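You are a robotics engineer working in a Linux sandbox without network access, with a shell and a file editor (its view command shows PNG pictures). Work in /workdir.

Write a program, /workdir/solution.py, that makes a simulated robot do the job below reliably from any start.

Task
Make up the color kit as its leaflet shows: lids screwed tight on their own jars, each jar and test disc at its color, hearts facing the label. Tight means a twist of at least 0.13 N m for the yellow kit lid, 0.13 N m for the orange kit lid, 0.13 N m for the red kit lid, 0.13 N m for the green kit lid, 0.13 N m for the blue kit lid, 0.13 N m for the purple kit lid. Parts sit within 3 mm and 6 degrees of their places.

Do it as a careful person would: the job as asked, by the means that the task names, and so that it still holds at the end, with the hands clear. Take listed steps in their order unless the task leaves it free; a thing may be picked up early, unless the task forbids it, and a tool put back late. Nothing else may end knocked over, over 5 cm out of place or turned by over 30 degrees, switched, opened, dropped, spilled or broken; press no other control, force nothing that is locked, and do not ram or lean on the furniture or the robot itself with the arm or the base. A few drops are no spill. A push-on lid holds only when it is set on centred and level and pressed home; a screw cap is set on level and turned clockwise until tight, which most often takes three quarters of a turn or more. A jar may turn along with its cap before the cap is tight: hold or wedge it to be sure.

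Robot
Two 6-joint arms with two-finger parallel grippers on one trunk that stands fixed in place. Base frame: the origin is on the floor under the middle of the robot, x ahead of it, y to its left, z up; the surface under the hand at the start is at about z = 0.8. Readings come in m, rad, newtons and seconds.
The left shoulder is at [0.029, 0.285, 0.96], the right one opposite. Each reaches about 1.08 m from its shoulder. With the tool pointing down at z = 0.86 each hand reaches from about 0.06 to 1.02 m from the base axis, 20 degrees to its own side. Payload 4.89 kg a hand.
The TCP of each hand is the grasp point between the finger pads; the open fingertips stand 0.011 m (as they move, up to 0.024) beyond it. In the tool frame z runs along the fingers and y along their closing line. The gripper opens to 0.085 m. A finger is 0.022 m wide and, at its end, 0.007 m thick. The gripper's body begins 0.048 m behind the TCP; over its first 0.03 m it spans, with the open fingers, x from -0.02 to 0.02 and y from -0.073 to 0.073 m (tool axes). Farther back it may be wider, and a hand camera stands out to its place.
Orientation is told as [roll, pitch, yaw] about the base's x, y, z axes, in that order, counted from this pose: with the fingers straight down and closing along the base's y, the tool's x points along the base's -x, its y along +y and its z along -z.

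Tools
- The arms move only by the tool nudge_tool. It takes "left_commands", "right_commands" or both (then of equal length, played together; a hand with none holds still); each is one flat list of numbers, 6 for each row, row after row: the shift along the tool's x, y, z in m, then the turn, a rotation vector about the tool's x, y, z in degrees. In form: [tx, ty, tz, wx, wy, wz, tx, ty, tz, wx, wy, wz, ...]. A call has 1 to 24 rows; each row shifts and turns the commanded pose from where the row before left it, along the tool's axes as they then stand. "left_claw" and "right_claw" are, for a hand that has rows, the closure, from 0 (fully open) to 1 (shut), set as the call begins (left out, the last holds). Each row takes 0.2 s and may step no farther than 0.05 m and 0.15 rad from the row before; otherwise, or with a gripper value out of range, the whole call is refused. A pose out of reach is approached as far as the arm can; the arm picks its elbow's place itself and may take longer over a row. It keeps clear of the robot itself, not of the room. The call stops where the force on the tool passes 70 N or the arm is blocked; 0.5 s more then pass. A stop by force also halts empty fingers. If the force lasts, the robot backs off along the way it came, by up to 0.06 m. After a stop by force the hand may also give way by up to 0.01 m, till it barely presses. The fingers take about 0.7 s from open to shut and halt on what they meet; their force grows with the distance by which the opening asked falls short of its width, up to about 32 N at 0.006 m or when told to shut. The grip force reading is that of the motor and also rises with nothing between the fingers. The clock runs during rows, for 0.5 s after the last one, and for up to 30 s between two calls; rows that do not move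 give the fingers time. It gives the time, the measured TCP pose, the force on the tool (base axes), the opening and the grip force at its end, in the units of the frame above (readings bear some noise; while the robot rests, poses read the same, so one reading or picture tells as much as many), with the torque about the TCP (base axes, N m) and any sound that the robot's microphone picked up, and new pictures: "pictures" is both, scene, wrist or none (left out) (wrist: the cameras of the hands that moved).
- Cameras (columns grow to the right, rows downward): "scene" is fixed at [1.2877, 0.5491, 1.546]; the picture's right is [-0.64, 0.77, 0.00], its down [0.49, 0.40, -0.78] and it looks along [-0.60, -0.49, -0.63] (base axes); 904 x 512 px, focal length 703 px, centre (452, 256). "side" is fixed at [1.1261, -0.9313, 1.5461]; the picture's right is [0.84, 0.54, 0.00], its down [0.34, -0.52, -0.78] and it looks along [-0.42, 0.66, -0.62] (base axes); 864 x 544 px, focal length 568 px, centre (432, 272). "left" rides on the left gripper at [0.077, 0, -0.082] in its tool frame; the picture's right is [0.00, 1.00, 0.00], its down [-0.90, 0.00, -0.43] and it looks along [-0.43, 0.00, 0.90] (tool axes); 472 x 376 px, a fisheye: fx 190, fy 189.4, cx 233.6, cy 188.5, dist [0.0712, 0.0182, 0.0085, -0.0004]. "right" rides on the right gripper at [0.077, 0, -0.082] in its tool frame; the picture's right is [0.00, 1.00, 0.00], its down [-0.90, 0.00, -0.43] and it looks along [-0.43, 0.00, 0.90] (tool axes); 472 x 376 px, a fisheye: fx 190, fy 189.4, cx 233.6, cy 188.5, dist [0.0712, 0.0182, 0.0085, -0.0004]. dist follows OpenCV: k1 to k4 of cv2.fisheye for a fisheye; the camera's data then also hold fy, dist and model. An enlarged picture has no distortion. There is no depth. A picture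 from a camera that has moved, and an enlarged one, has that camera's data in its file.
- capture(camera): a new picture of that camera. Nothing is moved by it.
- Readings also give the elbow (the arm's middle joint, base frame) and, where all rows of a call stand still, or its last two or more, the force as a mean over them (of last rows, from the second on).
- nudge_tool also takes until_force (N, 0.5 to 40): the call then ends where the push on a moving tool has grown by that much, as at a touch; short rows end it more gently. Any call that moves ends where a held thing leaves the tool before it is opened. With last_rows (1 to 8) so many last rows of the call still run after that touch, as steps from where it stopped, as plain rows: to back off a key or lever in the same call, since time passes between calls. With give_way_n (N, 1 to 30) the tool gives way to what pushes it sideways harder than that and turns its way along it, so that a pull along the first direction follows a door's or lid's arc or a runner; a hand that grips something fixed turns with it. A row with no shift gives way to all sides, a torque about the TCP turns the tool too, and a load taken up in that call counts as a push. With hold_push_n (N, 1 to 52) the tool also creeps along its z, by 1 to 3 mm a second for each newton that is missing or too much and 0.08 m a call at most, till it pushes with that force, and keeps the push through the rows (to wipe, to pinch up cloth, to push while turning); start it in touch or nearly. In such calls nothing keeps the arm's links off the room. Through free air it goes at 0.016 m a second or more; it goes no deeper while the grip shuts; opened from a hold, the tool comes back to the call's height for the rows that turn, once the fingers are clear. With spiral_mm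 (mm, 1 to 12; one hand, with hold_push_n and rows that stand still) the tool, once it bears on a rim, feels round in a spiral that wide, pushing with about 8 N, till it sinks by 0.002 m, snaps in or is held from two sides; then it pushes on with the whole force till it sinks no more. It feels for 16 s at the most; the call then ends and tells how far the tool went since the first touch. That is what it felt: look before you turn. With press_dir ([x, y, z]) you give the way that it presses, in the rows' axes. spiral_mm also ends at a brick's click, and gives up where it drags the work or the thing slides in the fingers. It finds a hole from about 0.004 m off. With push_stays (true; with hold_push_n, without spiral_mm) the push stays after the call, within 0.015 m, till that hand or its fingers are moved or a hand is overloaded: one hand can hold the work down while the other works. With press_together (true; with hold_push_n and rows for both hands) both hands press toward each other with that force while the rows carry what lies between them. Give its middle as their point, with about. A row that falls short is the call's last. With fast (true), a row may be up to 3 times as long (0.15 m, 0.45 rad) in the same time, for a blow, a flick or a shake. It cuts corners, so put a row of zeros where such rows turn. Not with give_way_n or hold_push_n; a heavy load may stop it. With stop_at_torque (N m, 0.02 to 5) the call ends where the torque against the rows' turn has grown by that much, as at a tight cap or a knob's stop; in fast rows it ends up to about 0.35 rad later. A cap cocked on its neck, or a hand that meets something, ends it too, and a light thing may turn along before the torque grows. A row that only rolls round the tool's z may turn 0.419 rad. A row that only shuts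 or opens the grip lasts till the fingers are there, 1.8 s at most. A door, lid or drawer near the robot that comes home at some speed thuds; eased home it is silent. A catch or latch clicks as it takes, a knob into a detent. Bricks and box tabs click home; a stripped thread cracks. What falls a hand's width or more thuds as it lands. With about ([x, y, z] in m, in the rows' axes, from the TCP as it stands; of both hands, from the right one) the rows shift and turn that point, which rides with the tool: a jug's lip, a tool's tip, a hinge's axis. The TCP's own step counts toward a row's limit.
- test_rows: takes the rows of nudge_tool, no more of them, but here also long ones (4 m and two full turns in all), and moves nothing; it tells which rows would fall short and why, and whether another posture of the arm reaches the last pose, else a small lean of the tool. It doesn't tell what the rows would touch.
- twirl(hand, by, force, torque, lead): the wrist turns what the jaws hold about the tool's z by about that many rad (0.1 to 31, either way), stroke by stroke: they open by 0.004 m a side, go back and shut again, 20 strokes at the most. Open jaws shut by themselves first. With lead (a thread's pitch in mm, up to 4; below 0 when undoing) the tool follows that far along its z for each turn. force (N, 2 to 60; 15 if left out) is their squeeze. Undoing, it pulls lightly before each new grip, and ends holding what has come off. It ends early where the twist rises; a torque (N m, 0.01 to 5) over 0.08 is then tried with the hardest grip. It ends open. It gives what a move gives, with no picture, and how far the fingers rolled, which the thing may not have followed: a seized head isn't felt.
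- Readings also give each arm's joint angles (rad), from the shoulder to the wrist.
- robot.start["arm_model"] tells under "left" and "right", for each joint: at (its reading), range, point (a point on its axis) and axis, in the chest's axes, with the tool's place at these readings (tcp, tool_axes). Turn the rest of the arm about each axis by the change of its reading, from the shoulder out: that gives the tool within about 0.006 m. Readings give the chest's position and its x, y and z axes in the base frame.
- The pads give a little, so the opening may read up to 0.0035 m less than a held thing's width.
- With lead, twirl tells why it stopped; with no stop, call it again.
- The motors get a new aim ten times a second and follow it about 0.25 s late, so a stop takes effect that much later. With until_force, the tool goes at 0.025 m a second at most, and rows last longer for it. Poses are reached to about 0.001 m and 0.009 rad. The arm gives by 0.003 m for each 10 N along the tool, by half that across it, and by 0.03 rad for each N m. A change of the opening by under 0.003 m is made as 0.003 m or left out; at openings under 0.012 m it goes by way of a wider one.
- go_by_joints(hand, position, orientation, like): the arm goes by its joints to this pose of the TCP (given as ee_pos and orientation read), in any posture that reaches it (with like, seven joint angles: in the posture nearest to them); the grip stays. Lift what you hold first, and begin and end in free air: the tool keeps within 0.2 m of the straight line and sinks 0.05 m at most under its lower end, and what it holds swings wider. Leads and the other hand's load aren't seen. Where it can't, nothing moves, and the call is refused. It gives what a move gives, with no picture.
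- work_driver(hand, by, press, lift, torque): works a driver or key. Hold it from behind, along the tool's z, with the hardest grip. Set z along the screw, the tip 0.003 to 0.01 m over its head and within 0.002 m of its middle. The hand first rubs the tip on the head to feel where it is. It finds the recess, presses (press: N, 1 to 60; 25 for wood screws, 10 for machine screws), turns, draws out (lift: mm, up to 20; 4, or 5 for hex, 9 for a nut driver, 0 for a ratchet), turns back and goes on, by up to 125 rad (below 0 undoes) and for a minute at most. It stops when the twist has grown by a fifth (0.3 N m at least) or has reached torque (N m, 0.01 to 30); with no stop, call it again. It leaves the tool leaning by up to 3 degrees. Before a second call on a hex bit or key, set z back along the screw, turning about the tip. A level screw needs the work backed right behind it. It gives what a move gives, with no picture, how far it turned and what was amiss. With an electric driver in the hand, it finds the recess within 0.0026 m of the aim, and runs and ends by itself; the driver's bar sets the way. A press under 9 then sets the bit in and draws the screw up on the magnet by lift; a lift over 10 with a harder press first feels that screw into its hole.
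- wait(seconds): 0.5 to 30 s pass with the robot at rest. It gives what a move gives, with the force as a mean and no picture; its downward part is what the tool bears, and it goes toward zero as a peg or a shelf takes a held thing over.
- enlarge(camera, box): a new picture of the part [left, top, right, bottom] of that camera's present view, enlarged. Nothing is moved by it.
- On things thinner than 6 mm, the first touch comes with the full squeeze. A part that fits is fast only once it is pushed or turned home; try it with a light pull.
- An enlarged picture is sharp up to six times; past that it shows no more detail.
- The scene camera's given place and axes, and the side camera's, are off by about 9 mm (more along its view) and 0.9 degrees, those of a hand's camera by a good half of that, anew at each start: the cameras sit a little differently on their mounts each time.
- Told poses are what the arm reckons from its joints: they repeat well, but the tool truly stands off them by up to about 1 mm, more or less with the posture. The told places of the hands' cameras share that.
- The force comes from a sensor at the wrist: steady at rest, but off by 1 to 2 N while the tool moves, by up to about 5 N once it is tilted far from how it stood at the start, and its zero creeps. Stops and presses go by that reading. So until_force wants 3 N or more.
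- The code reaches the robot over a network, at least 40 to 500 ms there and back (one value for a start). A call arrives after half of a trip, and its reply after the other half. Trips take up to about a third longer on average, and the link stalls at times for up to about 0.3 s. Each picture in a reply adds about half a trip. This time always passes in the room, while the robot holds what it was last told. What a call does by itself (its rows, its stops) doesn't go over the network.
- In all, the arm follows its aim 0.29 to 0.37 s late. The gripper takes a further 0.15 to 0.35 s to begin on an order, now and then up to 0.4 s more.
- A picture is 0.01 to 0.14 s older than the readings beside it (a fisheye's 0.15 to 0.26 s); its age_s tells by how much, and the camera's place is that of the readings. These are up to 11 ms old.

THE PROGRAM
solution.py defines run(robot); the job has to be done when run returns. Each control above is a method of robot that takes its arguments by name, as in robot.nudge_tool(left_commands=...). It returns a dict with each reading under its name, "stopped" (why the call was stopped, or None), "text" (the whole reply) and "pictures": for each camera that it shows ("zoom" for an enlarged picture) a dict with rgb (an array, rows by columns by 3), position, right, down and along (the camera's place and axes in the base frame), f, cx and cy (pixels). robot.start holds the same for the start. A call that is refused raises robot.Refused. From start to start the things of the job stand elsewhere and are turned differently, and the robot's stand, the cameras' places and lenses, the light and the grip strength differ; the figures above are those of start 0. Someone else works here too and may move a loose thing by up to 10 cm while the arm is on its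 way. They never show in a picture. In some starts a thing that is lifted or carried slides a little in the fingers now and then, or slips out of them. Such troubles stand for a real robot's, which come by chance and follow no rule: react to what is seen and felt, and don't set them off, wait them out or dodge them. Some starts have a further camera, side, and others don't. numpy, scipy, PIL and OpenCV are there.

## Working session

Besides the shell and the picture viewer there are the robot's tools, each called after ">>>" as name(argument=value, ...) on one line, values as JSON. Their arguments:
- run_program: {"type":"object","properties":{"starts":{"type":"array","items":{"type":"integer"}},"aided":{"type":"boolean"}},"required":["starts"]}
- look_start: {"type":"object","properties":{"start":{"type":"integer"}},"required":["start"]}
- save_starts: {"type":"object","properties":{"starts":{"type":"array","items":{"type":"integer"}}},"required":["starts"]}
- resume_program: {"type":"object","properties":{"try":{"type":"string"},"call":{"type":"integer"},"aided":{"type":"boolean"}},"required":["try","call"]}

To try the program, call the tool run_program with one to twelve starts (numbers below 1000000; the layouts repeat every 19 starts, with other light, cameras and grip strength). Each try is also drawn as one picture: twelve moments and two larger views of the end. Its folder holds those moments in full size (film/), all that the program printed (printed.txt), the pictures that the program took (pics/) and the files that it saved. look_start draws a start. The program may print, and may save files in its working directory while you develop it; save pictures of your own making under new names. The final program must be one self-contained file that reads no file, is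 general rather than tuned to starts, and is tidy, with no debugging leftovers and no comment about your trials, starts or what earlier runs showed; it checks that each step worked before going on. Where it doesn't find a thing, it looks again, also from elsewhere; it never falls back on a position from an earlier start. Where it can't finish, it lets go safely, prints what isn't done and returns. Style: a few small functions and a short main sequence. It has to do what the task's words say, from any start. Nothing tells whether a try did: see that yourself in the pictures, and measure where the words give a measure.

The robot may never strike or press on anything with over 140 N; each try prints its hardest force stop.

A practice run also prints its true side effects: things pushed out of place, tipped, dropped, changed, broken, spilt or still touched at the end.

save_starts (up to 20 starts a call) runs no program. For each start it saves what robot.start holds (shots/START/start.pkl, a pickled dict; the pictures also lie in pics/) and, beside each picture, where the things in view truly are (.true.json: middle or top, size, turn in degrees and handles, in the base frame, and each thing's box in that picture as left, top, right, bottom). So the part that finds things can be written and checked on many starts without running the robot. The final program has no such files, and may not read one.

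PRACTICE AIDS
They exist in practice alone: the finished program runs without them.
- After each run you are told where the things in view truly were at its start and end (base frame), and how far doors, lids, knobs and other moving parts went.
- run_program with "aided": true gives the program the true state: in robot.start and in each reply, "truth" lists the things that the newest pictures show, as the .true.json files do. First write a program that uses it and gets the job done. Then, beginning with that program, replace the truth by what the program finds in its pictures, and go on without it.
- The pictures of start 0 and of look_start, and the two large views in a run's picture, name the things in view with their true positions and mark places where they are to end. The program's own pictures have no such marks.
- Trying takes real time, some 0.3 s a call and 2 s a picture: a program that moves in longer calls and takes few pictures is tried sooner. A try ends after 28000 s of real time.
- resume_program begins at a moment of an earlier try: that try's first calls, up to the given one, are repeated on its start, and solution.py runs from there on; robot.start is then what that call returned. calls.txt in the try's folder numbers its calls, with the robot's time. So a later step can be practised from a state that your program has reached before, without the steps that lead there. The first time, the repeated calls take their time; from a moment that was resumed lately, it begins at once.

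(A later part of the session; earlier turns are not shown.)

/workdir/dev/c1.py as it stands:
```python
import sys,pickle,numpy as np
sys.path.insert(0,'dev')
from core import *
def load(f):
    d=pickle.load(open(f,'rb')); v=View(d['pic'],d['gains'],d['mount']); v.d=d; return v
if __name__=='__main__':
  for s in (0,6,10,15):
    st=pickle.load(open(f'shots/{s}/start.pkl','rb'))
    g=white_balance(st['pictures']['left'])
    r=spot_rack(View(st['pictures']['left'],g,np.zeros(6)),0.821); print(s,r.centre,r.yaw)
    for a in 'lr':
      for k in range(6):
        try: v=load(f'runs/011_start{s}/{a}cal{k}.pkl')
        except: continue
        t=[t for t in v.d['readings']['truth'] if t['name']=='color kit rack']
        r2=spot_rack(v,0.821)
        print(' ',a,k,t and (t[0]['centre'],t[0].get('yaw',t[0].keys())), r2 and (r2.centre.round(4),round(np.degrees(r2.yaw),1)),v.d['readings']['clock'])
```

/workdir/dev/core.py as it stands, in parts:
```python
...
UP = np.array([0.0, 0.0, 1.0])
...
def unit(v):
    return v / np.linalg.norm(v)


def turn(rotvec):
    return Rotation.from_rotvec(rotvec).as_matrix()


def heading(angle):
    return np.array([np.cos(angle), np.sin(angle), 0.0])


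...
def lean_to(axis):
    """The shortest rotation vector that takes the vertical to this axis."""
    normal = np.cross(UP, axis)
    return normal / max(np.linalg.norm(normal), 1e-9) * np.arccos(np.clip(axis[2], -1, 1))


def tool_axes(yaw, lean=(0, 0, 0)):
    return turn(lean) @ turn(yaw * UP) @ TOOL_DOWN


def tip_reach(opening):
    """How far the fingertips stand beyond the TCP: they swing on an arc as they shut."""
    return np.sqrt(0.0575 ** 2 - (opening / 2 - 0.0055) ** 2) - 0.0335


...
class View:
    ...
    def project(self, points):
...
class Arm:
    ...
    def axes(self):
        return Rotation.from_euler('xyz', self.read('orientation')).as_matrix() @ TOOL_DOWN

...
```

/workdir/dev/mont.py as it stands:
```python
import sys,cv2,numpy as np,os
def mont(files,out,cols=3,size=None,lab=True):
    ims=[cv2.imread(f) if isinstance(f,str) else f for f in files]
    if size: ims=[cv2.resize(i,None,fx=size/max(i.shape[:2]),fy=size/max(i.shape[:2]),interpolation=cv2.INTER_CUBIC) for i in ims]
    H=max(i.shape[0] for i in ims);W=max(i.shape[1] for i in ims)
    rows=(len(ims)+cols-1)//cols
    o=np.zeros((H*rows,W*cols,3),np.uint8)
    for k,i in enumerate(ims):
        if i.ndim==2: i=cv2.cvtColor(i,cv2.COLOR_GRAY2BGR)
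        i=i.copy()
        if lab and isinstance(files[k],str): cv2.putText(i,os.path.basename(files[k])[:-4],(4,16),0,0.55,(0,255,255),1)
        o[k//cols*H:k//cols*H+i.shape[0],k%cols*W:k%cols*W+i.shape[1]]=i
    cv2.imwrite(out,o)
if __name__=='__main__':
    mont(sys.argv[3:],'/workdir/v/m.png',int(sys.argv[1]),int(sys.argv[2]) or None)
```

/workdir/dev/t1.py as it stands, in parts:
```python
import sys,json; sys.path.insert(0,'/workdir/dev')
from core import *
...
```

View /workdir/v/m.png

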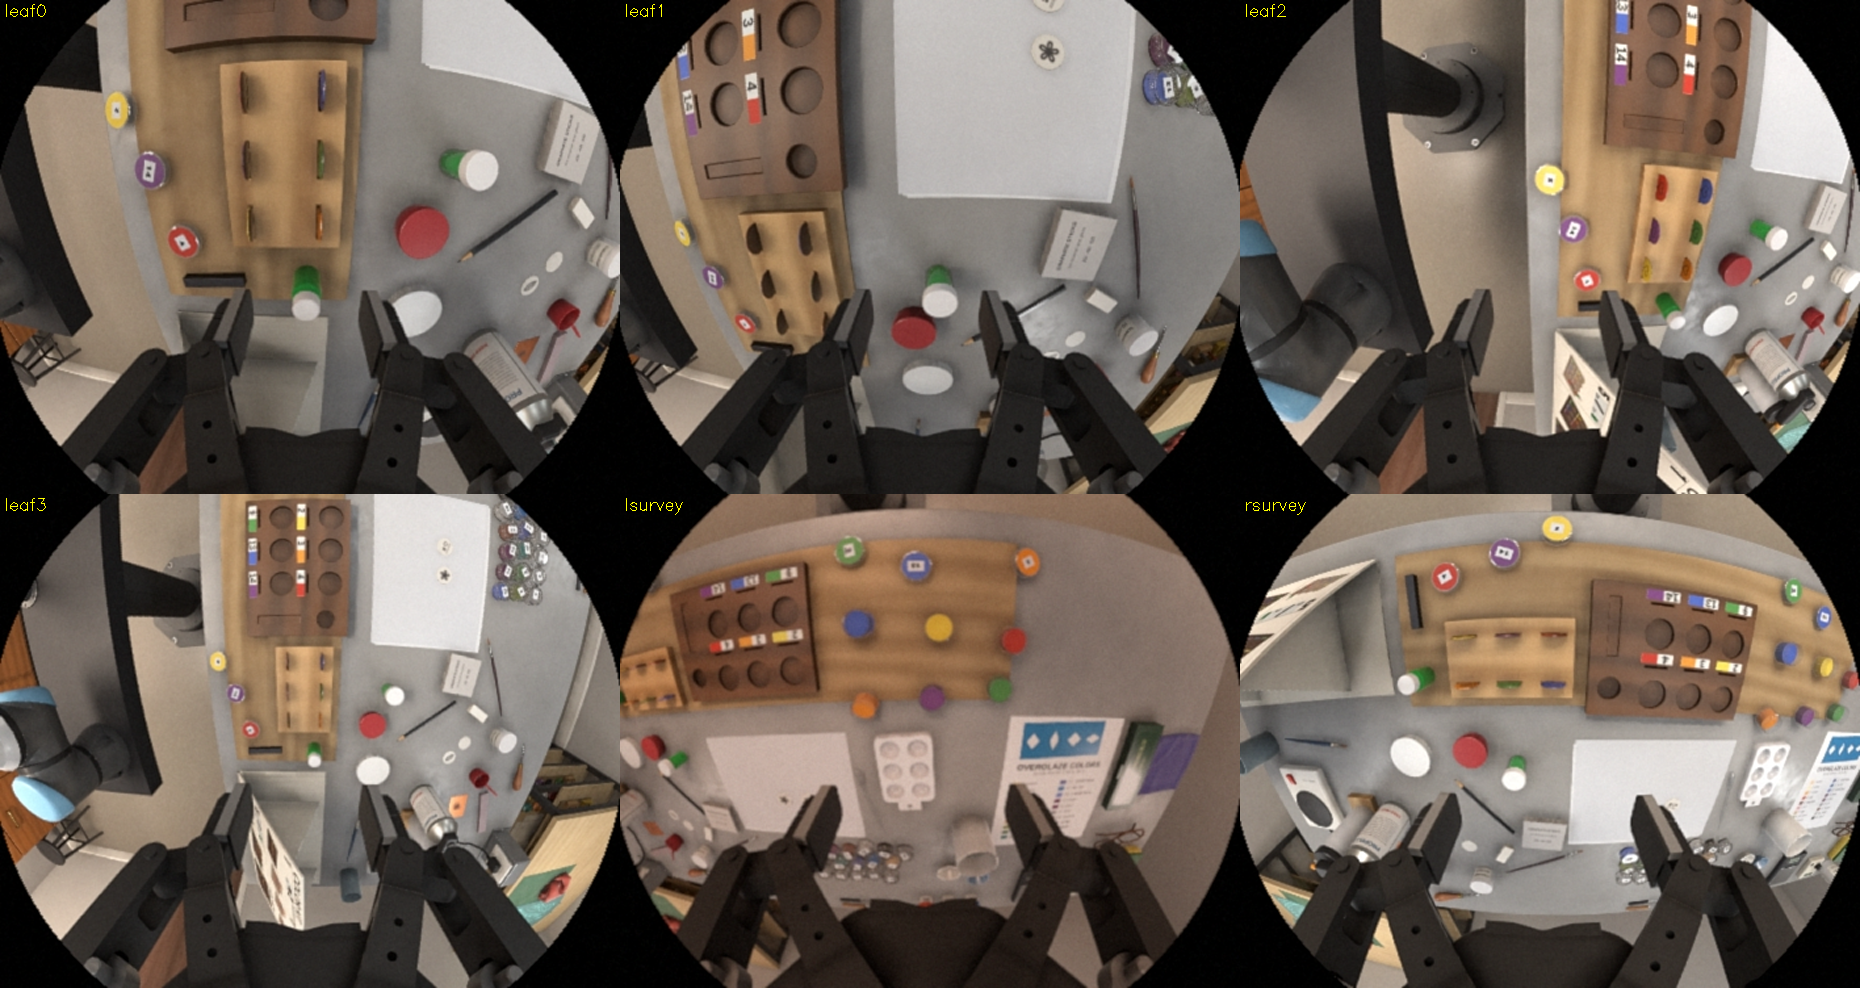

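View /workdir/runs/011_start6/film.png

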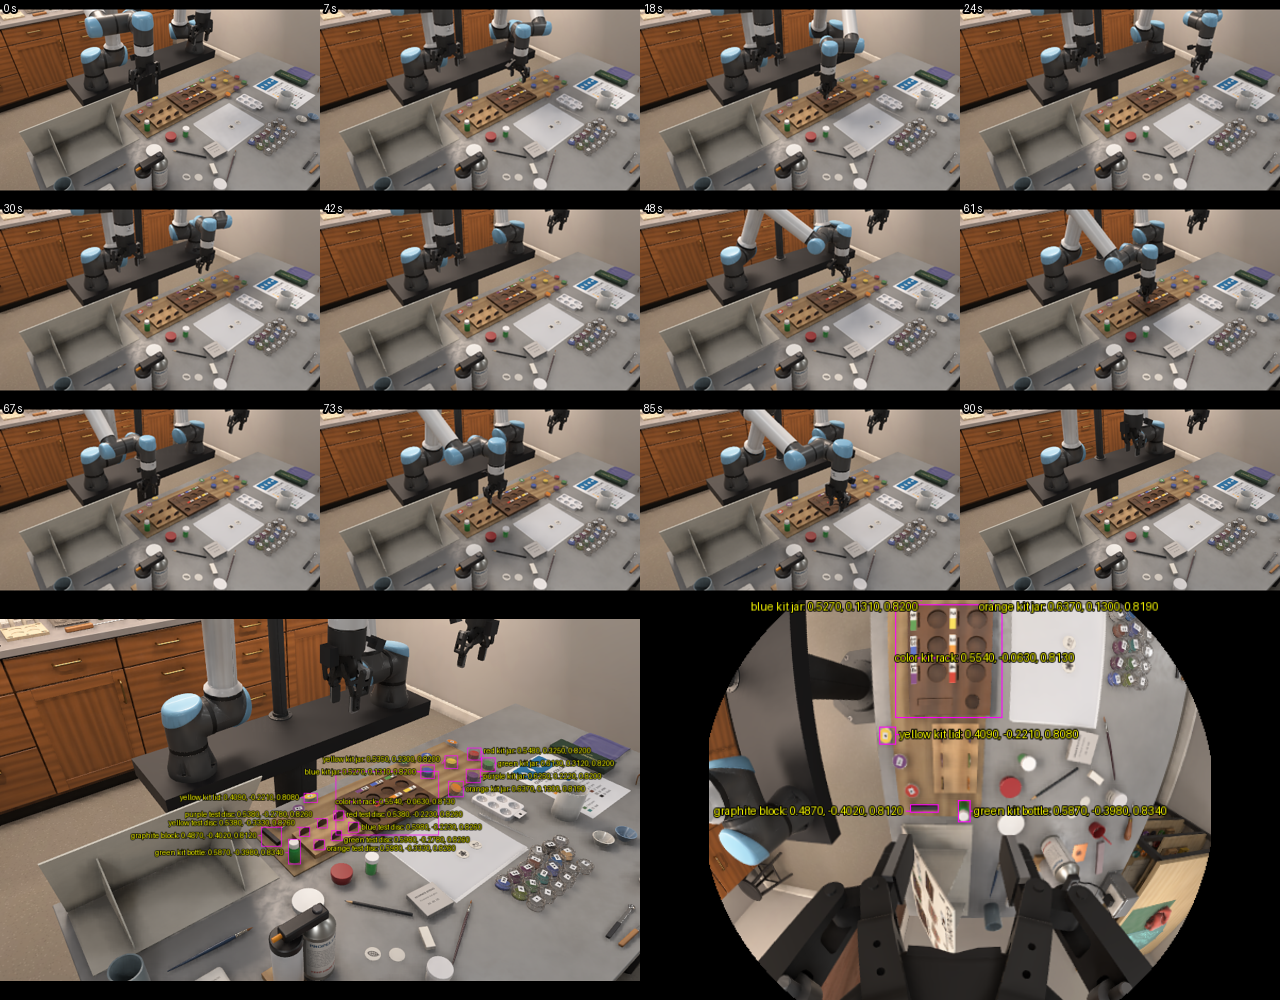

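```bash
cd /workdir; cat > dev/c2.py <<'E'
from c1 import *
from mont import mont
ims=[]
for s in (6,10):
  for n in ('leaf2','leaf3','rsurvey'):
    v=load(f'runs/011_start{s}/{n}.pkl')
    im=cv2.resize(v.data['rgb'][:,:,::-1],None,fx=1.5,fy=1.5,interpolation=cv2.INTER_CUBIC)
    ims.append(im)
    print(s,n,v.origin.round(3))
mont(ims,'v/m.png',3)
E
python3 dev/c2.py; python3 - <<'E'
import json
for s in range(19):
    t=json.load(open(f'/workdir/shots/{s}/pics/000_scene.true.json'))
    if isinstance(t,dict): t=t.get('things',t)
    d={x['name']:x for x in t}
    import numpy as np
    r=np.array(d['color kit rack']['centre'])
    f=lambda n:((np.array(d[n]['centre'])-r)[:2].round(3).tolist(),d[n].get('yaw')) if n in d else None
    print(s,r[:2],d['color kit rack'].get('yaw'),'blk',f('graphite block'),'bot',f('green kit bottle'),'yd',f('yellow test disc'),'od',f('orange test disc'),'yl',f('yellow kit lid'))
E
```

```text
6 leaf2 [ 0.407 -0.17   1.1  ]
6 leaf3 [ 0.578 -0.17   1.26 ]
6 rsurvey [ 0.531 -0.227  1.13 ]
10 leaf2 [ 0.46  -0.066  1.103]
10 leaf3 [ 0.63  -0.066  1.265]
10 rsurvey [ 0.579 -0.118  1.134]
0 [0.627 0.05 ] -90.0 blk ([-0.04, -0.352], -87.0) bot ([0.098, -0.361], -45.0) yd ([0.011, -0.283], -90.0) od ([0.071, -0.283], -90.0) yl ([-0.116, -0.161], 4.0)
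1 [ 0.631 -0.024] -92.0 blk ([-0.051, -0.35], -89.0) bot ([0.049, -0.349], -92.0) yd ([0.002, -0.283], -92.0) od ([0.062, -0.285], -92.0) yl ([-0.086, -0.153], 163.0)
2 [0.584 0.053] -89.0 blk ([-0.032, -0.353], -86.0) bot ([0.102, -0.352], -42.0) yd ([0.018, -0.283], -89.0) od ([0.078, -0.281], -89.0) yl ([-0.062, -0.172], -112.0)
3 [ 0.581 -0.034] -91.0 blk ([-0.047, -0.351], -88.0) bot ([0.053, -0.349], -91.0) yd ([0.005, -0.283], -91.0) od ([0.065, -0.284], -91.0) yl ([-0.07, -0.169], -114.0)
4 [0.499 0.054] -86.0 blk ([-0.003, -0.36], 81.0) bot ([0.08, -0.362], 28.0) yd ([-0.011, -0.287], -90.0) od ([0.049, -0.287], -90.0) yl ([-0.125, -0.167], -160.0)
5 [0.546 0.003] -90.0 blk ([-0.037, -0.353], -87.0) bot ([-0.039, -0.226], 160.0) yd ([0.013, -0.283], -90.0) od ([0.073, -0.283], -90.0) yl ([-0.092, -0.163], 2.0)
6 [ 0.527 -0.05 ] -90.0 blk ([-0.04, -0.352], -87.0) bot ([0.06, -0.348], -90.0) yd ([0.011, -0.283], -90.0) od ([0.071, -0.283], -90.0) yl ([-0.118, -0.171], 80.0)
7 [ 0.617 -0.055] 176.0 blk ([-0.03, -0.347], -87.0) bot ([0.037, -0.346], -112.0) yd ([0.021, -0.278], -90.0) od ([0.081, -0.278], -90.0) yl ([-0.056, -0.165], -113.0)
8 [0.683 0.003] -90.0 blk ([-0.039, -0.353], -87.0) bot ([0.061, -0.348], -90.0) yd ([0.011, -0.283], -90.0) od ([0.071, -0.283], -90.0) yl ([-0.066, -0.171], -113.0)
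9 [ 0.577 -0.05 ] -90.0 blk ([-0.04, -0.352], -87.0) bot ([0.06, -0.348], -90.0) yd ([0.011, -0.283], -90.0) od ([0.071, -0.283], -90.0) yl ([-0.084, -0.155], 112.0)
10 [0.571 0.056] -89.0 blk ([-0.037, -0.353], -86.0) bot ([0.147, -0.346], 90.0) yd ([0.014, -0.283], -89.0) od ([0.074, -0.282], -89.0) yl ([-0.064, -0.171], -112.0)
11 [ 0.624 -0.048] -90.0 blk ([-0.038, -0.352], -87.0) bot ([0.062, -0.348], -90.0) yd ([0.012, -0.283], -90.0) od ([0.072, -0.283], -90.0) yl ([-0.092, -0.178], 133.0)
12 [0.677 0.1  ] -90.0 blk ([-0.04, -0.352], -87.0) bot ([0.093, -0.349], 165.0) yd ([0.011, -0.283], -90.0) od ([0.071, -0.283], -90.0) yl ([-0.066, -0.17], -113.0)
13 [ 0.546 -0.033] -98.0 blk ([0.0, -0.361], -86.0) bot ([0.142, -0.371], 104.0) yd ([0.05, -0.291], -89.0) od ([0.11, -0.29], -89.0) yl ([-0.067, -0.165], 104.0)
14 [0.526 0.03 ] -176.0 blk ([-0.039, -0.382], -87.0) bot ([0.08, -0.391], -173.0) yd ([0.012, -0.313], -90.0) od ([0.072, -0.313], -90.0) yl ([-0.048, -0.152], 2.0)
15 [ 0.627 -0.05 ] -90.0 blk ([-0.04, -0.352], -87.0) bot ([0.036, -0.344], 67.0) yd ([0.011, -0.283], -90.0) od ([0.071, -0.283], -90.0) yl ([-0.066, -0.17], -113.0)
16 [0.577 0.   ] -90.0 blk ([-0.04, -0.352], -87.0) bot ([-0.047, -0.306], -144.0) yd ([0.011, -0.283], -90.0) od ([0.071, -0.283], -90.0) yl ([-0.066, -0.17], -113.0)
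17 [0.527 0.   ] -90.0 blk ([-0.04, -0.352], -87.0) bot ([0.094, -0.356], 163.0) yd ([0.011, -0.283], -90.0) od ([0.071, -0.283], -90.0) yl ([-0.066, -0.17], -113.0)
18 [ 0.674 -0.034] -90.0 blk ([-0.087, -0.368], -87.0) bot ([0.013, -0.364], -90.0) yd ([-0.036, -0.299], -90.0) od ([0.024, -0.299], -90.0) yl ([-0.126, -0.101], -138.0)
```

View /workdir/v/m.png

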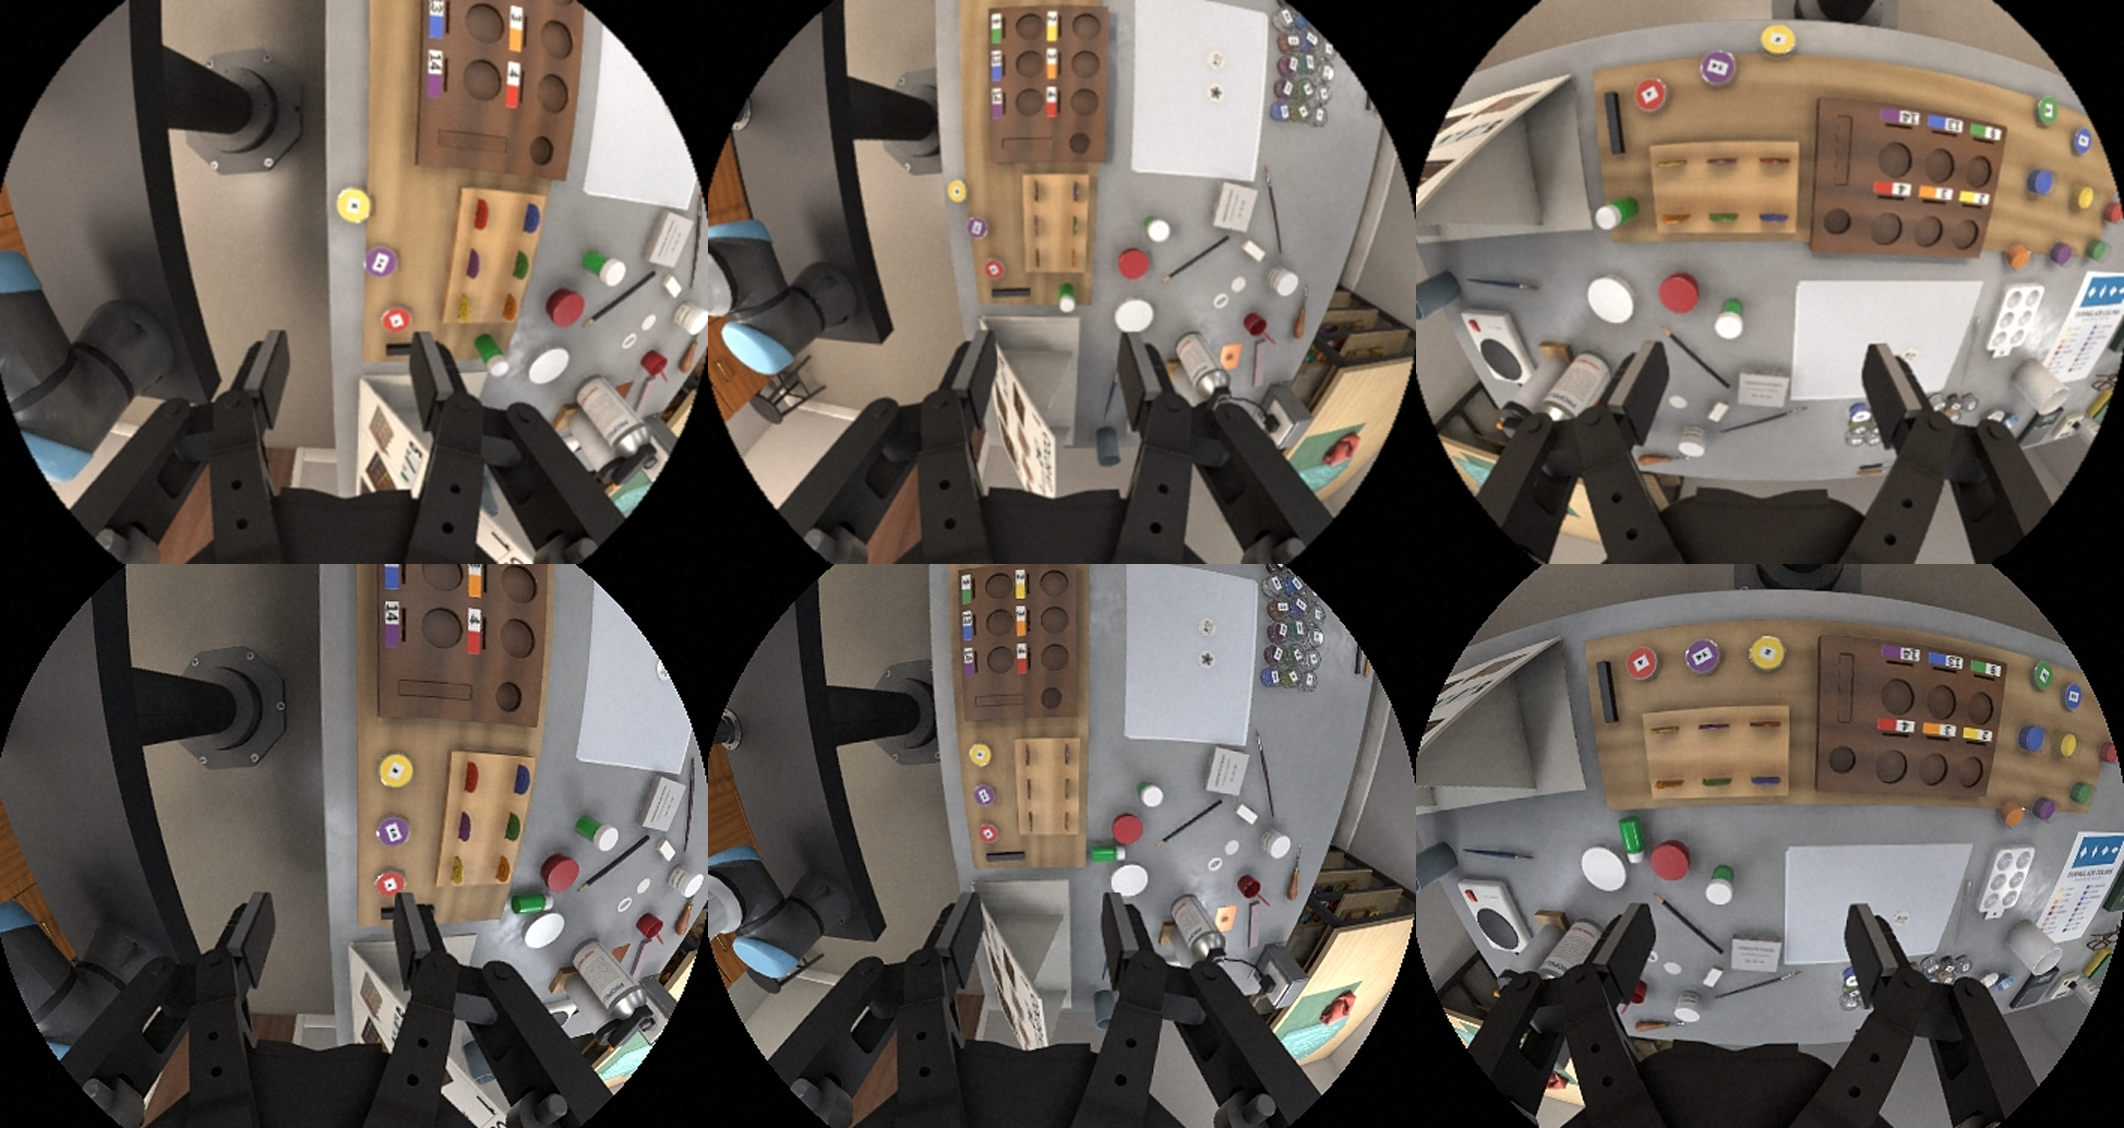

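```bash
cd /workdir; cat > dev/c3.py <<'E'
from c1 import *
def ray(v,uv):
    f=lambda x:(v.project(v.origin+v.axes@np.array([np.sin(np.hypot(*x))*x[0]/np.hypot(*x),np.sin(np.hypot(*x))*x[1]/np.hypot(*x),np.cos(np.hypot(*x))]))-uv)
    x=least_squares(f,[0.01,0.01]).x; a=np.hypot(*x)
    return v.axes@np.array([np.sin(a)*x[0]/a,np.sin(a)*x[1]/a,np.cos(a)])
if __name__=='__main__':
  V={n:load(f'runs/011_start6/{n}.pkl') for n in('leaf2','leaf3','rsurvey')}
  P=lambda *a:(np.array(a)+.5)/1.5-.5
  def tri(obs):
    A=0;b=0
    for n,uv in obs:
        d=ray(V[n],uv);M=np.eye(3)-np.outer(d,d);A=A+M;b=b+M@V[n].origin
    return np.linalg.solve(A,b)
  p0=tri([('leaf2',P(360,378)),('leaf3',P(272,318)),('rsurvey',P(156,76))]);print(p0)
  ns=[]
  for n,a,b in [('leaf2',P(360,378),P(484,508)),('leaf3',P(272,318),P(346,436)),('rsurvey',P(156,76),P(0,215))]:
    ns.append(unit(np.cross(ray(V[n],a),ray(V[n],b))))
  d=np.linalg.svd(np.array(ns))[2][-1]; d*=np.sign(d[2]); print(d,np.array(ns)@d)
  for n,uv in (('leaf3',P(346,436)),('leaf2',P(520,545))):
    r=ray(V[n],uv); t=np.linalg.lstsq(np.c_[d,-r],V[n].origin-p0,rcond=None)[0]; print(p0+t[0]*d)
  r=ray(V['leaf3'],P(1080-708,319)); print('base',V['leaf3'].origin+r*(0.803-V['leaf3'].origin[2])/r[2])
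  for uv in (P(978-708,303),P(1090-708,303)):
    r=ray(V['leaf3'],uv); print('board',V['leaf3'].origin+r*(0.806-V['leaf3'].origin[2])/r[2])
  st=pickle.load(open('shots/6/start.pkl','rb')); import pprint; pprint.pprint(st['arm_model'],width=200)
E
python3 dev/c3.py
```

```text
[ 0.41991647 -0.4633295   0.80028017]
[0.48835635 0.06609271 0.87013782] [-0.00015921  0.00193622 -0.00178038]
[ 0.57253632 -0.44267437  1.07221337]
[ 0.55428712 -0.44514417  1.03969752]
base [ 0.61326613 -0.4611124   0.803     ]
board [ 0.4212996  -0.42816936  0.806     ]
board [ 0.62993383 -0.42431151  0.806     ]
{'left': {'at': [0.52325, 0.15097, 0.0, 1.48353, 1.63433, 1.57062, 0.52587],
          'axis': [[0.0, 0.0, -1.0], [0.4997, 0.8662, 0.0], [0.0, 0.0, 0.0], [0.4997, 0.8662, 0.0], [-0.4997, -0.8662, 0.0], [0.8662, -0.4997, -0.0001], [0.0001, 0.0001, 1.0]],
          'point': [[0.06, 0.42, 0.0], [-0.009, 0.3005, 0.0], [-0.009, 0.3005, 0.0], [0.1119, 0.382, 0.4202], [0.4507, 0.1865, 0.3952], [0.3873, 0.0765, 0.3952], [0.4739, 0.0265, 0.2952]],
          'range': [[-2.96706, 2.96706], [-1.65806, 1.95477], [0.0, 0.0], [0.03491, 2.86234], [-1.15192, 4.76475], [-2.96706, 2.96706], [-3.05433, 3.05433]],
          'slides': [False, False, False, False, False, False, False],
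          'tcp': [0.4739, 0.0265, 0.1532],
          'tool_axes': [[-1.0, -0.0027, 0.0001], [-0.0027, 1.0, -0.0001], [-0.0001, -0.0001, -1.0]]},
 'right': {'at': [-0.19687, 0.0267, 0.0, 1.7846, 1.812, 1.57272, -0.19757],
           'axis': [[0.0, 0.0, 1.0], [0.1955, 0.9807, 0.0], [0.0, 0.0, 0.0], [0.1955, 0.9807, 0.0], [-0.1955, -0.9807, 0.0], [-0.9807, 0.1955, -0.0007], [0.0003, -0.002, -1.0]],
           'point': [[0.06, -0.42, 0.0], [0.087, -0.2847, 0.0], [0.087, -0.2847, 0.0], [0.0725, -0.4154, 0.4248], [0.4459, -0.4898, 0.3314], [0.4707, -0.3653, 0.3314], [0.5688, -0.385, 0.2315]],
           'range': [[-2.96706, 2.96706], [-1.65806, 1.95477], [0.0, 0.0], [0.03491, 2.86234], [-1.15192, 4.76475], [-2.96706, 2.96706], [-3.05433, 3.05433]],
           'slides': [False, False, False, False, False, False, False],
           'tcp': [0.5689, -0.3853, 0.0895],
           'tool_axes': [[-1.0, -0.0008, -0.0003], [-0.0008, 1.0, -0.002], [0.0003, -0.002, -1.0]]}}
```

```bash
cd /workdir; cat > dev/kin.py <<'E'
import sys,pickle,numpy as np
sys.path.insert(0,'/workdir/dev')
from core import *
M=pickle.load(open('/workdir/shots/6/start.pkl','rb'))['arm_model']
def fk(side,q):
    m=M[side]; R=np.eye(3); t=np.zeros(3); P=[];A=[]
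    for a,p,d in zip(m['axis'],m['point'],q-np.array(m['at'])):
        a=np.array(a);p=np.array(p); P.append(R@p+t); A.append(R@a)
        Rj=turn(a*d); t=t+R@(p-Rj@p); R=R@Rj
    T=np.array(m['tool_axes']).T
    return np.array(P)+[0,0,.96],np.array(A),R@m['tcp']+t+[0,0,.96],R@T
def ik(side,place,axes,yaw):
    m=M[side]; q0=np.array(m['at']); q0[6]+= yaw*(1 if side=='left' else -1)
    def f(q):
        _,_,p,R=fk(side,q); return np.r_[p-place,0.2*Rotation.from_matrix(R@axes.T).as_rotvec(),q[2]]
    s=least_squares(f,q0); return s.x,np.abs(s.fun).max()
def seg(a,b,n=14): return a+(b-a)*np.linspace(0,1,n)[:,None]
def spheres(side,q,opening):
    P,A,p,R=fk(side,q); out=[]
    lat=unit(P[5]-P[4]); 
    out+=[('fore',seg(P[3],P[4],30),0.04),('w1',seg(P[4]-0.025*lat,P[5]+0.01*lat),0.042)]
    d=unit(P[6]-P[5]); z=R[:,2]
    out+=[('w2',seg(P[5]-0.02*d,P[6]),0.042),('w3',seg(P[6]-0.02*z,p-0.12*z),0.042),('body',seg(p-0.12*z,p-0.09*z),0.04)]
    o=opening/2
    for s in(-1,1):
        for x in (-0.009,0.009):
            pts=[(o+0.003,tip_reach(opening)-0.004),(o+0.003,-0.005),(o+0.0255,tip_reach(opening)-0.04),(0.060,-0.072),(0.03,-0.085)]
            for a,b in zip(pts,pts[1:]): out.append(('fing',seg(p+R@[x,s*a[0],a[1]],p+R@[x,s*b[0],b[1]],8),0.005))
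    out.append(('cam',seg(p+R@[0.03,0,-0.11],p+R@[0.08,0,-0.1]),0.025))
    return out
def leaflet(rack):
    e=seg(np.array([-0.107,-0.412,0.80]),np.array([0.047,-0.40,1.075]),60)
    pts=np.concatenate([e-[0,y,0] for y in np.arange(0,0.4,0.005)])
    g=[np.array([x,-0.47,z]) for z in np.arange(0.8,1.0,0.01) for x in np.arange(-0.107+0.56*(z-0.8),0.08-0.35*(z-0.8),0.01)]
    return np.r_[pts,g]+[rack[0],rack[1],0]
from scipy.spatial import cKDTree
def clearance(rack,rel,yaw,lean,opening,tip=False):
    tree=cKDTree(leaflet(rack)); ax=tool_axes(yaw,lean); place=np.array(rel)+[rack[0],rack[1],0]
    if tip: place=place-ax[:,2]*tip
    q,e=ik('right',place,ax,yaw)
    c=min((tree.query(pts)[0].min()-r,n) for n,pts,r in spheres('right',q,opening))
    return '%4.0f %-4s%s'%(c[0]*1000,c[1],'!' if e>1e-3 else ' ')
if __name__=='__main__':
  d=np.radians
  leans={'0':(0,0),'y10':(10,90),'y20':(20,90),'y30':(30,90),'y40':(40,90),'-x20':(20,180),'+x20':(20,0),'-x+y30':(30,135),'+x+y30':(30,45)}
  print(' '*40,*['%-10s'%k for k in leans])
  for rack,rel,yaw,op in [((0.527,-0.05),(0.06,-0.348,0.85),-90,.045),((0.683,0.0),(0.06,-0.348,0.85),-90,.045),((0.627,0.05),(0.098,-0.361,0.85),-90,.045),((0.677,0.1),(0.093,-0.349,0.85),-90,.045),((0.527,0.0),(0.094,-0.356,0.85),-90,.045),((0.627,-0.05),(0.036,-0.344,0.85),-90,.045),((0.546,-0.033),(0.105,-0.363,0.85),-90,.045),((0.571,0.056),(0.14,-0.346,0.806),0,.045),((0.577,0),(-0.047,-0.306,0.85),-90,.045),
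     ((0.527,-0.05),(-0.04,-0.352,0.808),0,.024),((0.527,-0.05),(-0.018,-0.352,0.808),0,.024),((0.527,-0.05),(-0.018,-0.352,0.823),0,.024),((0.677,0.1),(-0.018,-0.352,0.808),0,.024),((0.527,-0.05),(0.071,-0.283,0.83),-90,.02),((0.677,0.1),(0.071,-0.283,0.83),-90,.02),((0.677,0.1),(0.071,-0.283,0.83),90,.02),((0.527,-0.05),(-0.066,-0.29,0.808),0,.055),((0.527,-0.05),(-0.066,-0.29,0.808),90,.055)]:
    print('%-40s'%str((rack,rel,yaw)).replace(' ',''),*[clearance(rack,rel,d(yaw),lean_to(UP*np.cos(d(a))+heading(d(h))*np.sin(d(a))),op,tip=0.022) for a,h in leans.values()])
E
python3 dev/kin.py
```

```text
                                         0          y10        y20        y30        y40        -x20       +x20       -x+y30     +x+y30    
((0.527,-0.05),(0.06,-0.348,0.85),-90)     17 w2      47 w2      50 w1      37 w1      40 w1      13 w3      15 w1      64 body    -1 w1   
((0.683,0.0),(0.06,-0.348,0.85),-90)       14 w2      45 w2      40 w1      29 w1      34 w1      13 w3      15 w1      64 body     5 w1   
((0.627,0.05),(0.098,-0.361,0.85),-90)     -1 w2      15 w1       1 w1     -15 w1      -1 w1       1 w2      29 fore    46 w1      23 fore 
((0.677,0.1),(0.093,-0.349,0.85),-90)       7 w2       9 w1      -3 w1     -16 w1       6 w1      11 w2      27 fore    41 w1      18 fore 
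((0.527,0.0),(0.094,-0.356,0.85),-90)       9 w2      24 w1      11 w1      -3 w1       9 w1       6 w3      21 w1      57 w1      24 fore 
((0.627,-0.05),(0.036,-0.344,0.85),-90)    17 w3      47 w3      69 w1      58 w1      59 w1      19 w3      20 w1      62 body     1 w1   
((0.546,-0.033),(0.105,-0.363,0.85),-90)    6 w2      19 w1       9 w1      -5 w1       7 w1       2 w3      23 w1      56 w1      23 fore 
((0.571,0.056),(0.14,-0.346,0.806),0)     -37 w1     -38 w1     -34 fore    -2 fore    27 fore    11 w1      12 fore   -16 w1       8 fore 
((0.577,0),(-0.047,-0.306,0.85),-90)       63 body    82 body    92 fing    93 fing    94 fing    75 body    54 w3      90 fing    46 w1   
((0.527,-0.05),(-0.04,-0.352,0.808),0)     -4 fing     8 fing    26 fing    42 fing    52 fing    -2 fing    14 w2      30 fing    38 fing 
((0.527,-0.05),(-0.018,-0.352,0.808),0)    11 w3      15 fing    28 fing    46 fing    60 fing    -2 fing    16 w2      28 fing    19 w1   
((0.527,-0.05),(-0.018,-0.352,0.823),0)     6 fing     9 fing    25 fing    44 fing    56 fing    -4 fing    15 w2      28 fing    26 w1   
((0.677,0.1),(-0.018,-0.352,0.808),0)      11 w3      15 fing    28 fing    46 fing    47 w1      -2 fing     7 w2      28 fing   -10 w1   
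((0.527,-0.05),(0.071,-0.283,0.83),-90)    43 w1      33 w1      34 w1      52 w1      79 w1      78 w3      -4 w1      75 w1      26 w1   
((0.677,0.1),(0.071,-0.283,0.83),-90)      13 w1       4 w1       7 w1      35 w1      69 w1      60 w1       6 fore    47 w1      25 fore 
((0.677,0.1),(0.071,-0.283,0.83),90)       13 w1       4 w1       6 w1      35 w1      69 w1      39 cam      6 fore    47 w1      25 fore 
((0.527,-0.05),(-0.066,-0.29,0.808),0)     53 fing    69 fing    79 fing    89 fing    97 fing    59 fing    53 fing    80 fing    57 w1   
((0.527,-0.05),(-0.066,-0.29,0.808),90)    21 cam     43 cam     66 cam     90 cam    113 fing    46 cam     13 cam     90 cam     57 w1   
```

```bash
cd /workdir; python3 dev/mont.py 4 472 runs/011_start0/lthing*.png runs/011_start10/b*.png runs/011_start10/lthing*yellow*.png runs/011_start10/lthing*orange*.png; python3 - <<'E'
import pickle
d=pickle.load(open('/workdir/runs/011_start6/lsurvey.pkl','rb'))
for t in d['readings']['truth']: print(t)
d=pickle.load(open('/workdir/runs/011_start6/rsurvey.pkl','rb'))
for t in d['readings']['truth']: print(t)
E
```

```text
{'name': 'color kit rack', 'centre': [0.527, -0.05, 0.813], 'size': [0.232, 0.17, 0.015], 'yaw': -90.0, 'tilt': 0, 'foot_top_z': [0.806, 0.821]}
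{'name': 'yellow kit jar', 'centre': [0.535, 0.23, 0.82], 'size': [0.037, 0.037, 0.028], 'yaw': 127.0, 'tilt': 0, 'foot_top_z': [0.806, 0.834]}
{'name': 'yellow test disc', 'centre': [0.538, -0.333, 0.826], 'size': [0.032, 0.002, 0.032], 'yaw': -90.0, 'tilt': 3, 'foot_top_z': [0.81, 0.842]}
{'name': 'orange kit jar', 'centre': [0.637, 0.13, 0.819], 'size': [0.037, 0.037, 0.028], 'yaw': -96.0, 'tilt': 20, 'foot_top_z': [0.799, 0.839]}
{'name': 'orange test disc', 'centre': [0.598, -0.333, 0.826], 'size': [0.032, 0.002, 0.032], 'yaw': -90.0, 'tilt': 3, 'foot_top_z': [0.81, 0.842]}
{'name': 'red kit jar', 'centre': [0.548, 0.325, 0.82], 'size': [0.037, 0.037, 0.028], 'yaw': 156.0, 'tilt': 0, 'foot_top_z': [0.806, 0.834]}
{'name': 'red test disc', 'centre': [0.538, -0.223, 0.826], 'size': [0.032, 0.002, 0.032], 'yaw': -90.0, 'tilt': 3, 'foot_top_z': [0.81, 0.842]}
{'name': 'green kit jar', 'centre': [0.613, 0.312, 0.82], 'size': [0.037, 0.037, 0.028], 'yaw': 93.0, 'tilt': 0, 'foot_top_z': [0.806, 0.834]}
{'name': 'green test disc', 'centre': [0.598, -0.278, 0.826], 'size': [0.032, 0.002, 0.032], 'yaw': -90.0, 'tilt': 3, 'foot_top_z': [0.81, 0.842]}
{'name': 'blue kit jar', 'centre': [0.527, 0.131, 0.82], 'size': [0.037, 0.037, 0.028], 'yaw': -90.0, 'tilt': 0, 'foot_top_z': [0.806, 0.834]}
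{'name': 'blue test disc', 'centre': [0.598, -0.223, 0.826], 'size': [0.032, 0.002, 0.032], 'yaw': -90.0, 'tilt': 3, 'foot_top_z': [0.81, 0.842]}
{'name': 'purple kit jar', 'centre': [0.625, 0.222, 0.82], 'size': [0.037, 0.037, 0.028], 'yaw': -163.0, 'tilt': 0, 'foot_top_z': [0.806, 0.834]}
{'name': 'purple test disc', 'centre': [0.538, -0.278, 0.826], 'size': [0.032, 0.002, 0.032], 'yaw': -90.0, 'tilt': 3, 'foot_top_z': [0.81, 0.842]}
{'name': 'green kit bottle', 'centre': [0.587, -0.398, 0.834], 'size': [0.028, 0.028, 0.057], 'yaw': -90.0, 'tilt': 0, 'foot_top_z': [0.806, 0.863]}
{'name': 'graphite block', 'centre': [0.487, -0.402, 0.812], 'size': [0.012, 0.07, 0.012], 'yaw': -87.0, 'tilt': 0, 'foot_top_z': [0.806, 0.818]}
{'name': 'yellow kit lid', 'centre': [0.409, -0.221, 0.808], 'size': [0.038, 0.038, 0.01], 'yaw': 80.0, 'tilt': 11, 'foot_top_z': [0.799, 0.817]}
{'name': 'color kit rack', 'centre': [0.554, -0.063, 0.813], 'size': [0.232, 0.17, 0.015], 'yaw': -90.0, 'tilt': 0, 'foot_top_z': [0.806, 0.821]}
{'name': 'yellow kit jar', 'centre': [0.535, 0.23, 0.82], 'size': [0.037, 0.037, 0.028], 'yaw': 127.0, 'tilt': 0, 'foot_top_z': [0.806, 0.834]}
{'name': 'yellow test disc', 'centre': [0.538, -0.333, 0.826], 'size': [0.032, 0.002, 0.032], 'yaw': -90.0, 'tilt': 3, 'foot_top_z': [0.81, 0.842]}
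{'name': 'orange kit jar', 'centre': [0.637, 0.13, 0.819], 'size': [0.037, 0.037, 0.028], 'yaw': -96.0, 'tilt': 20, 'foot_top_z': [0.799, 0.839]}
{'name': 'orange test disc', 'centre': [0.598, -0.333, 0.826], 'size': [0.032, 0.002, 0.032], 'yaw': -90.0, 'tilt': 3, 'foot_top_z': [0.81, 0.842]}
{'name': 'red kit jar', 'centre': [0.548, 0.325, 0.82], 'size': [0.037, 0.037, 0.028], 'yaw': 156.0, 'tilt': 0, 'foot_top_z': [0.806, 0.834]}
{'name': 'red test disc', 'centre': [0.538, -0.223, 0.826], 'size': [0.032, 0.002, 0.032], 'yaw': -90.0, 'tilt': 3, 'foot_top_z': [0.81, 0.842]}
{'name': 'green kit jar', 'centre': [0.613, 0.312, 0.82], 'size': [0.037, 0.037, 0.028], 'yaw': 93.0, 'tilt': 0, 'foot_top_z': [0.806, 0.834]}
{'name': 'green test disc', 'centre': [0.598, -0.278, 0.826], 'size': [0.032, 0.002, 0.032], 'yaw': -90.0, 'tilt': 3, 'foot_top_z': [0.81, 0.842]}
{'name': 'blue kit jar', 'centre': [0.527, 0.131, 0.82], 'size': [0.037, 0.037, 0.028], 'yaw': -90.0, 'tilt': 0, 'foot_top_z': [0.806, 0.834]}
{'name': 'blue test disc', 'centre': [0.598, -0.223, 0.826], 'size': [0.032, 0.002, 0.032], 'yaw': -90.0, 'tilt': 3, 'foot_top_z': [0.81, 0.842]}
{'name': 'purple kit jar', 'centre': [0.625, 0.222, 0.82], 'size': [0.037, 0.037, 0.028], 'yaw': -163.0, 'tilt': 0, 'foot_top_z': [0.806, 0.834]}
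{'name': 'purple test disc', 'centre': [0.538, -0.278, 0.826], 'size': [0.032, 0.002, 0.032], 'yaw': -90.0, 'tilt': 3, 'foot_top_z': [0.81, 0.842]}
{'name': 'green kit bottle', 'centre': [0.587, -0.398, 0.834], 'size': [0.028, 0.028, 0.057], 'yaw': -90.0, 'tilt': 0, 'foot_top_z': [0.806, 0.863]}
{'name': 'graphite block', 'centre': [0.487, -0.402, 0.812], 'size': [0.012, 0.07, 0.012], 'yaw': -87.0, 'tilt': 0, 'foot_top_z': [0.806, 0.818]}
{'name': 'yellow kit lid', 'centre': [0.409, -0.221, 0.808], 'size': [0.038, 0.038, 0.01], 'yaw': 80.0, 'tilt': 11, 'foot_top_z': [0.799, 0.817]}
```

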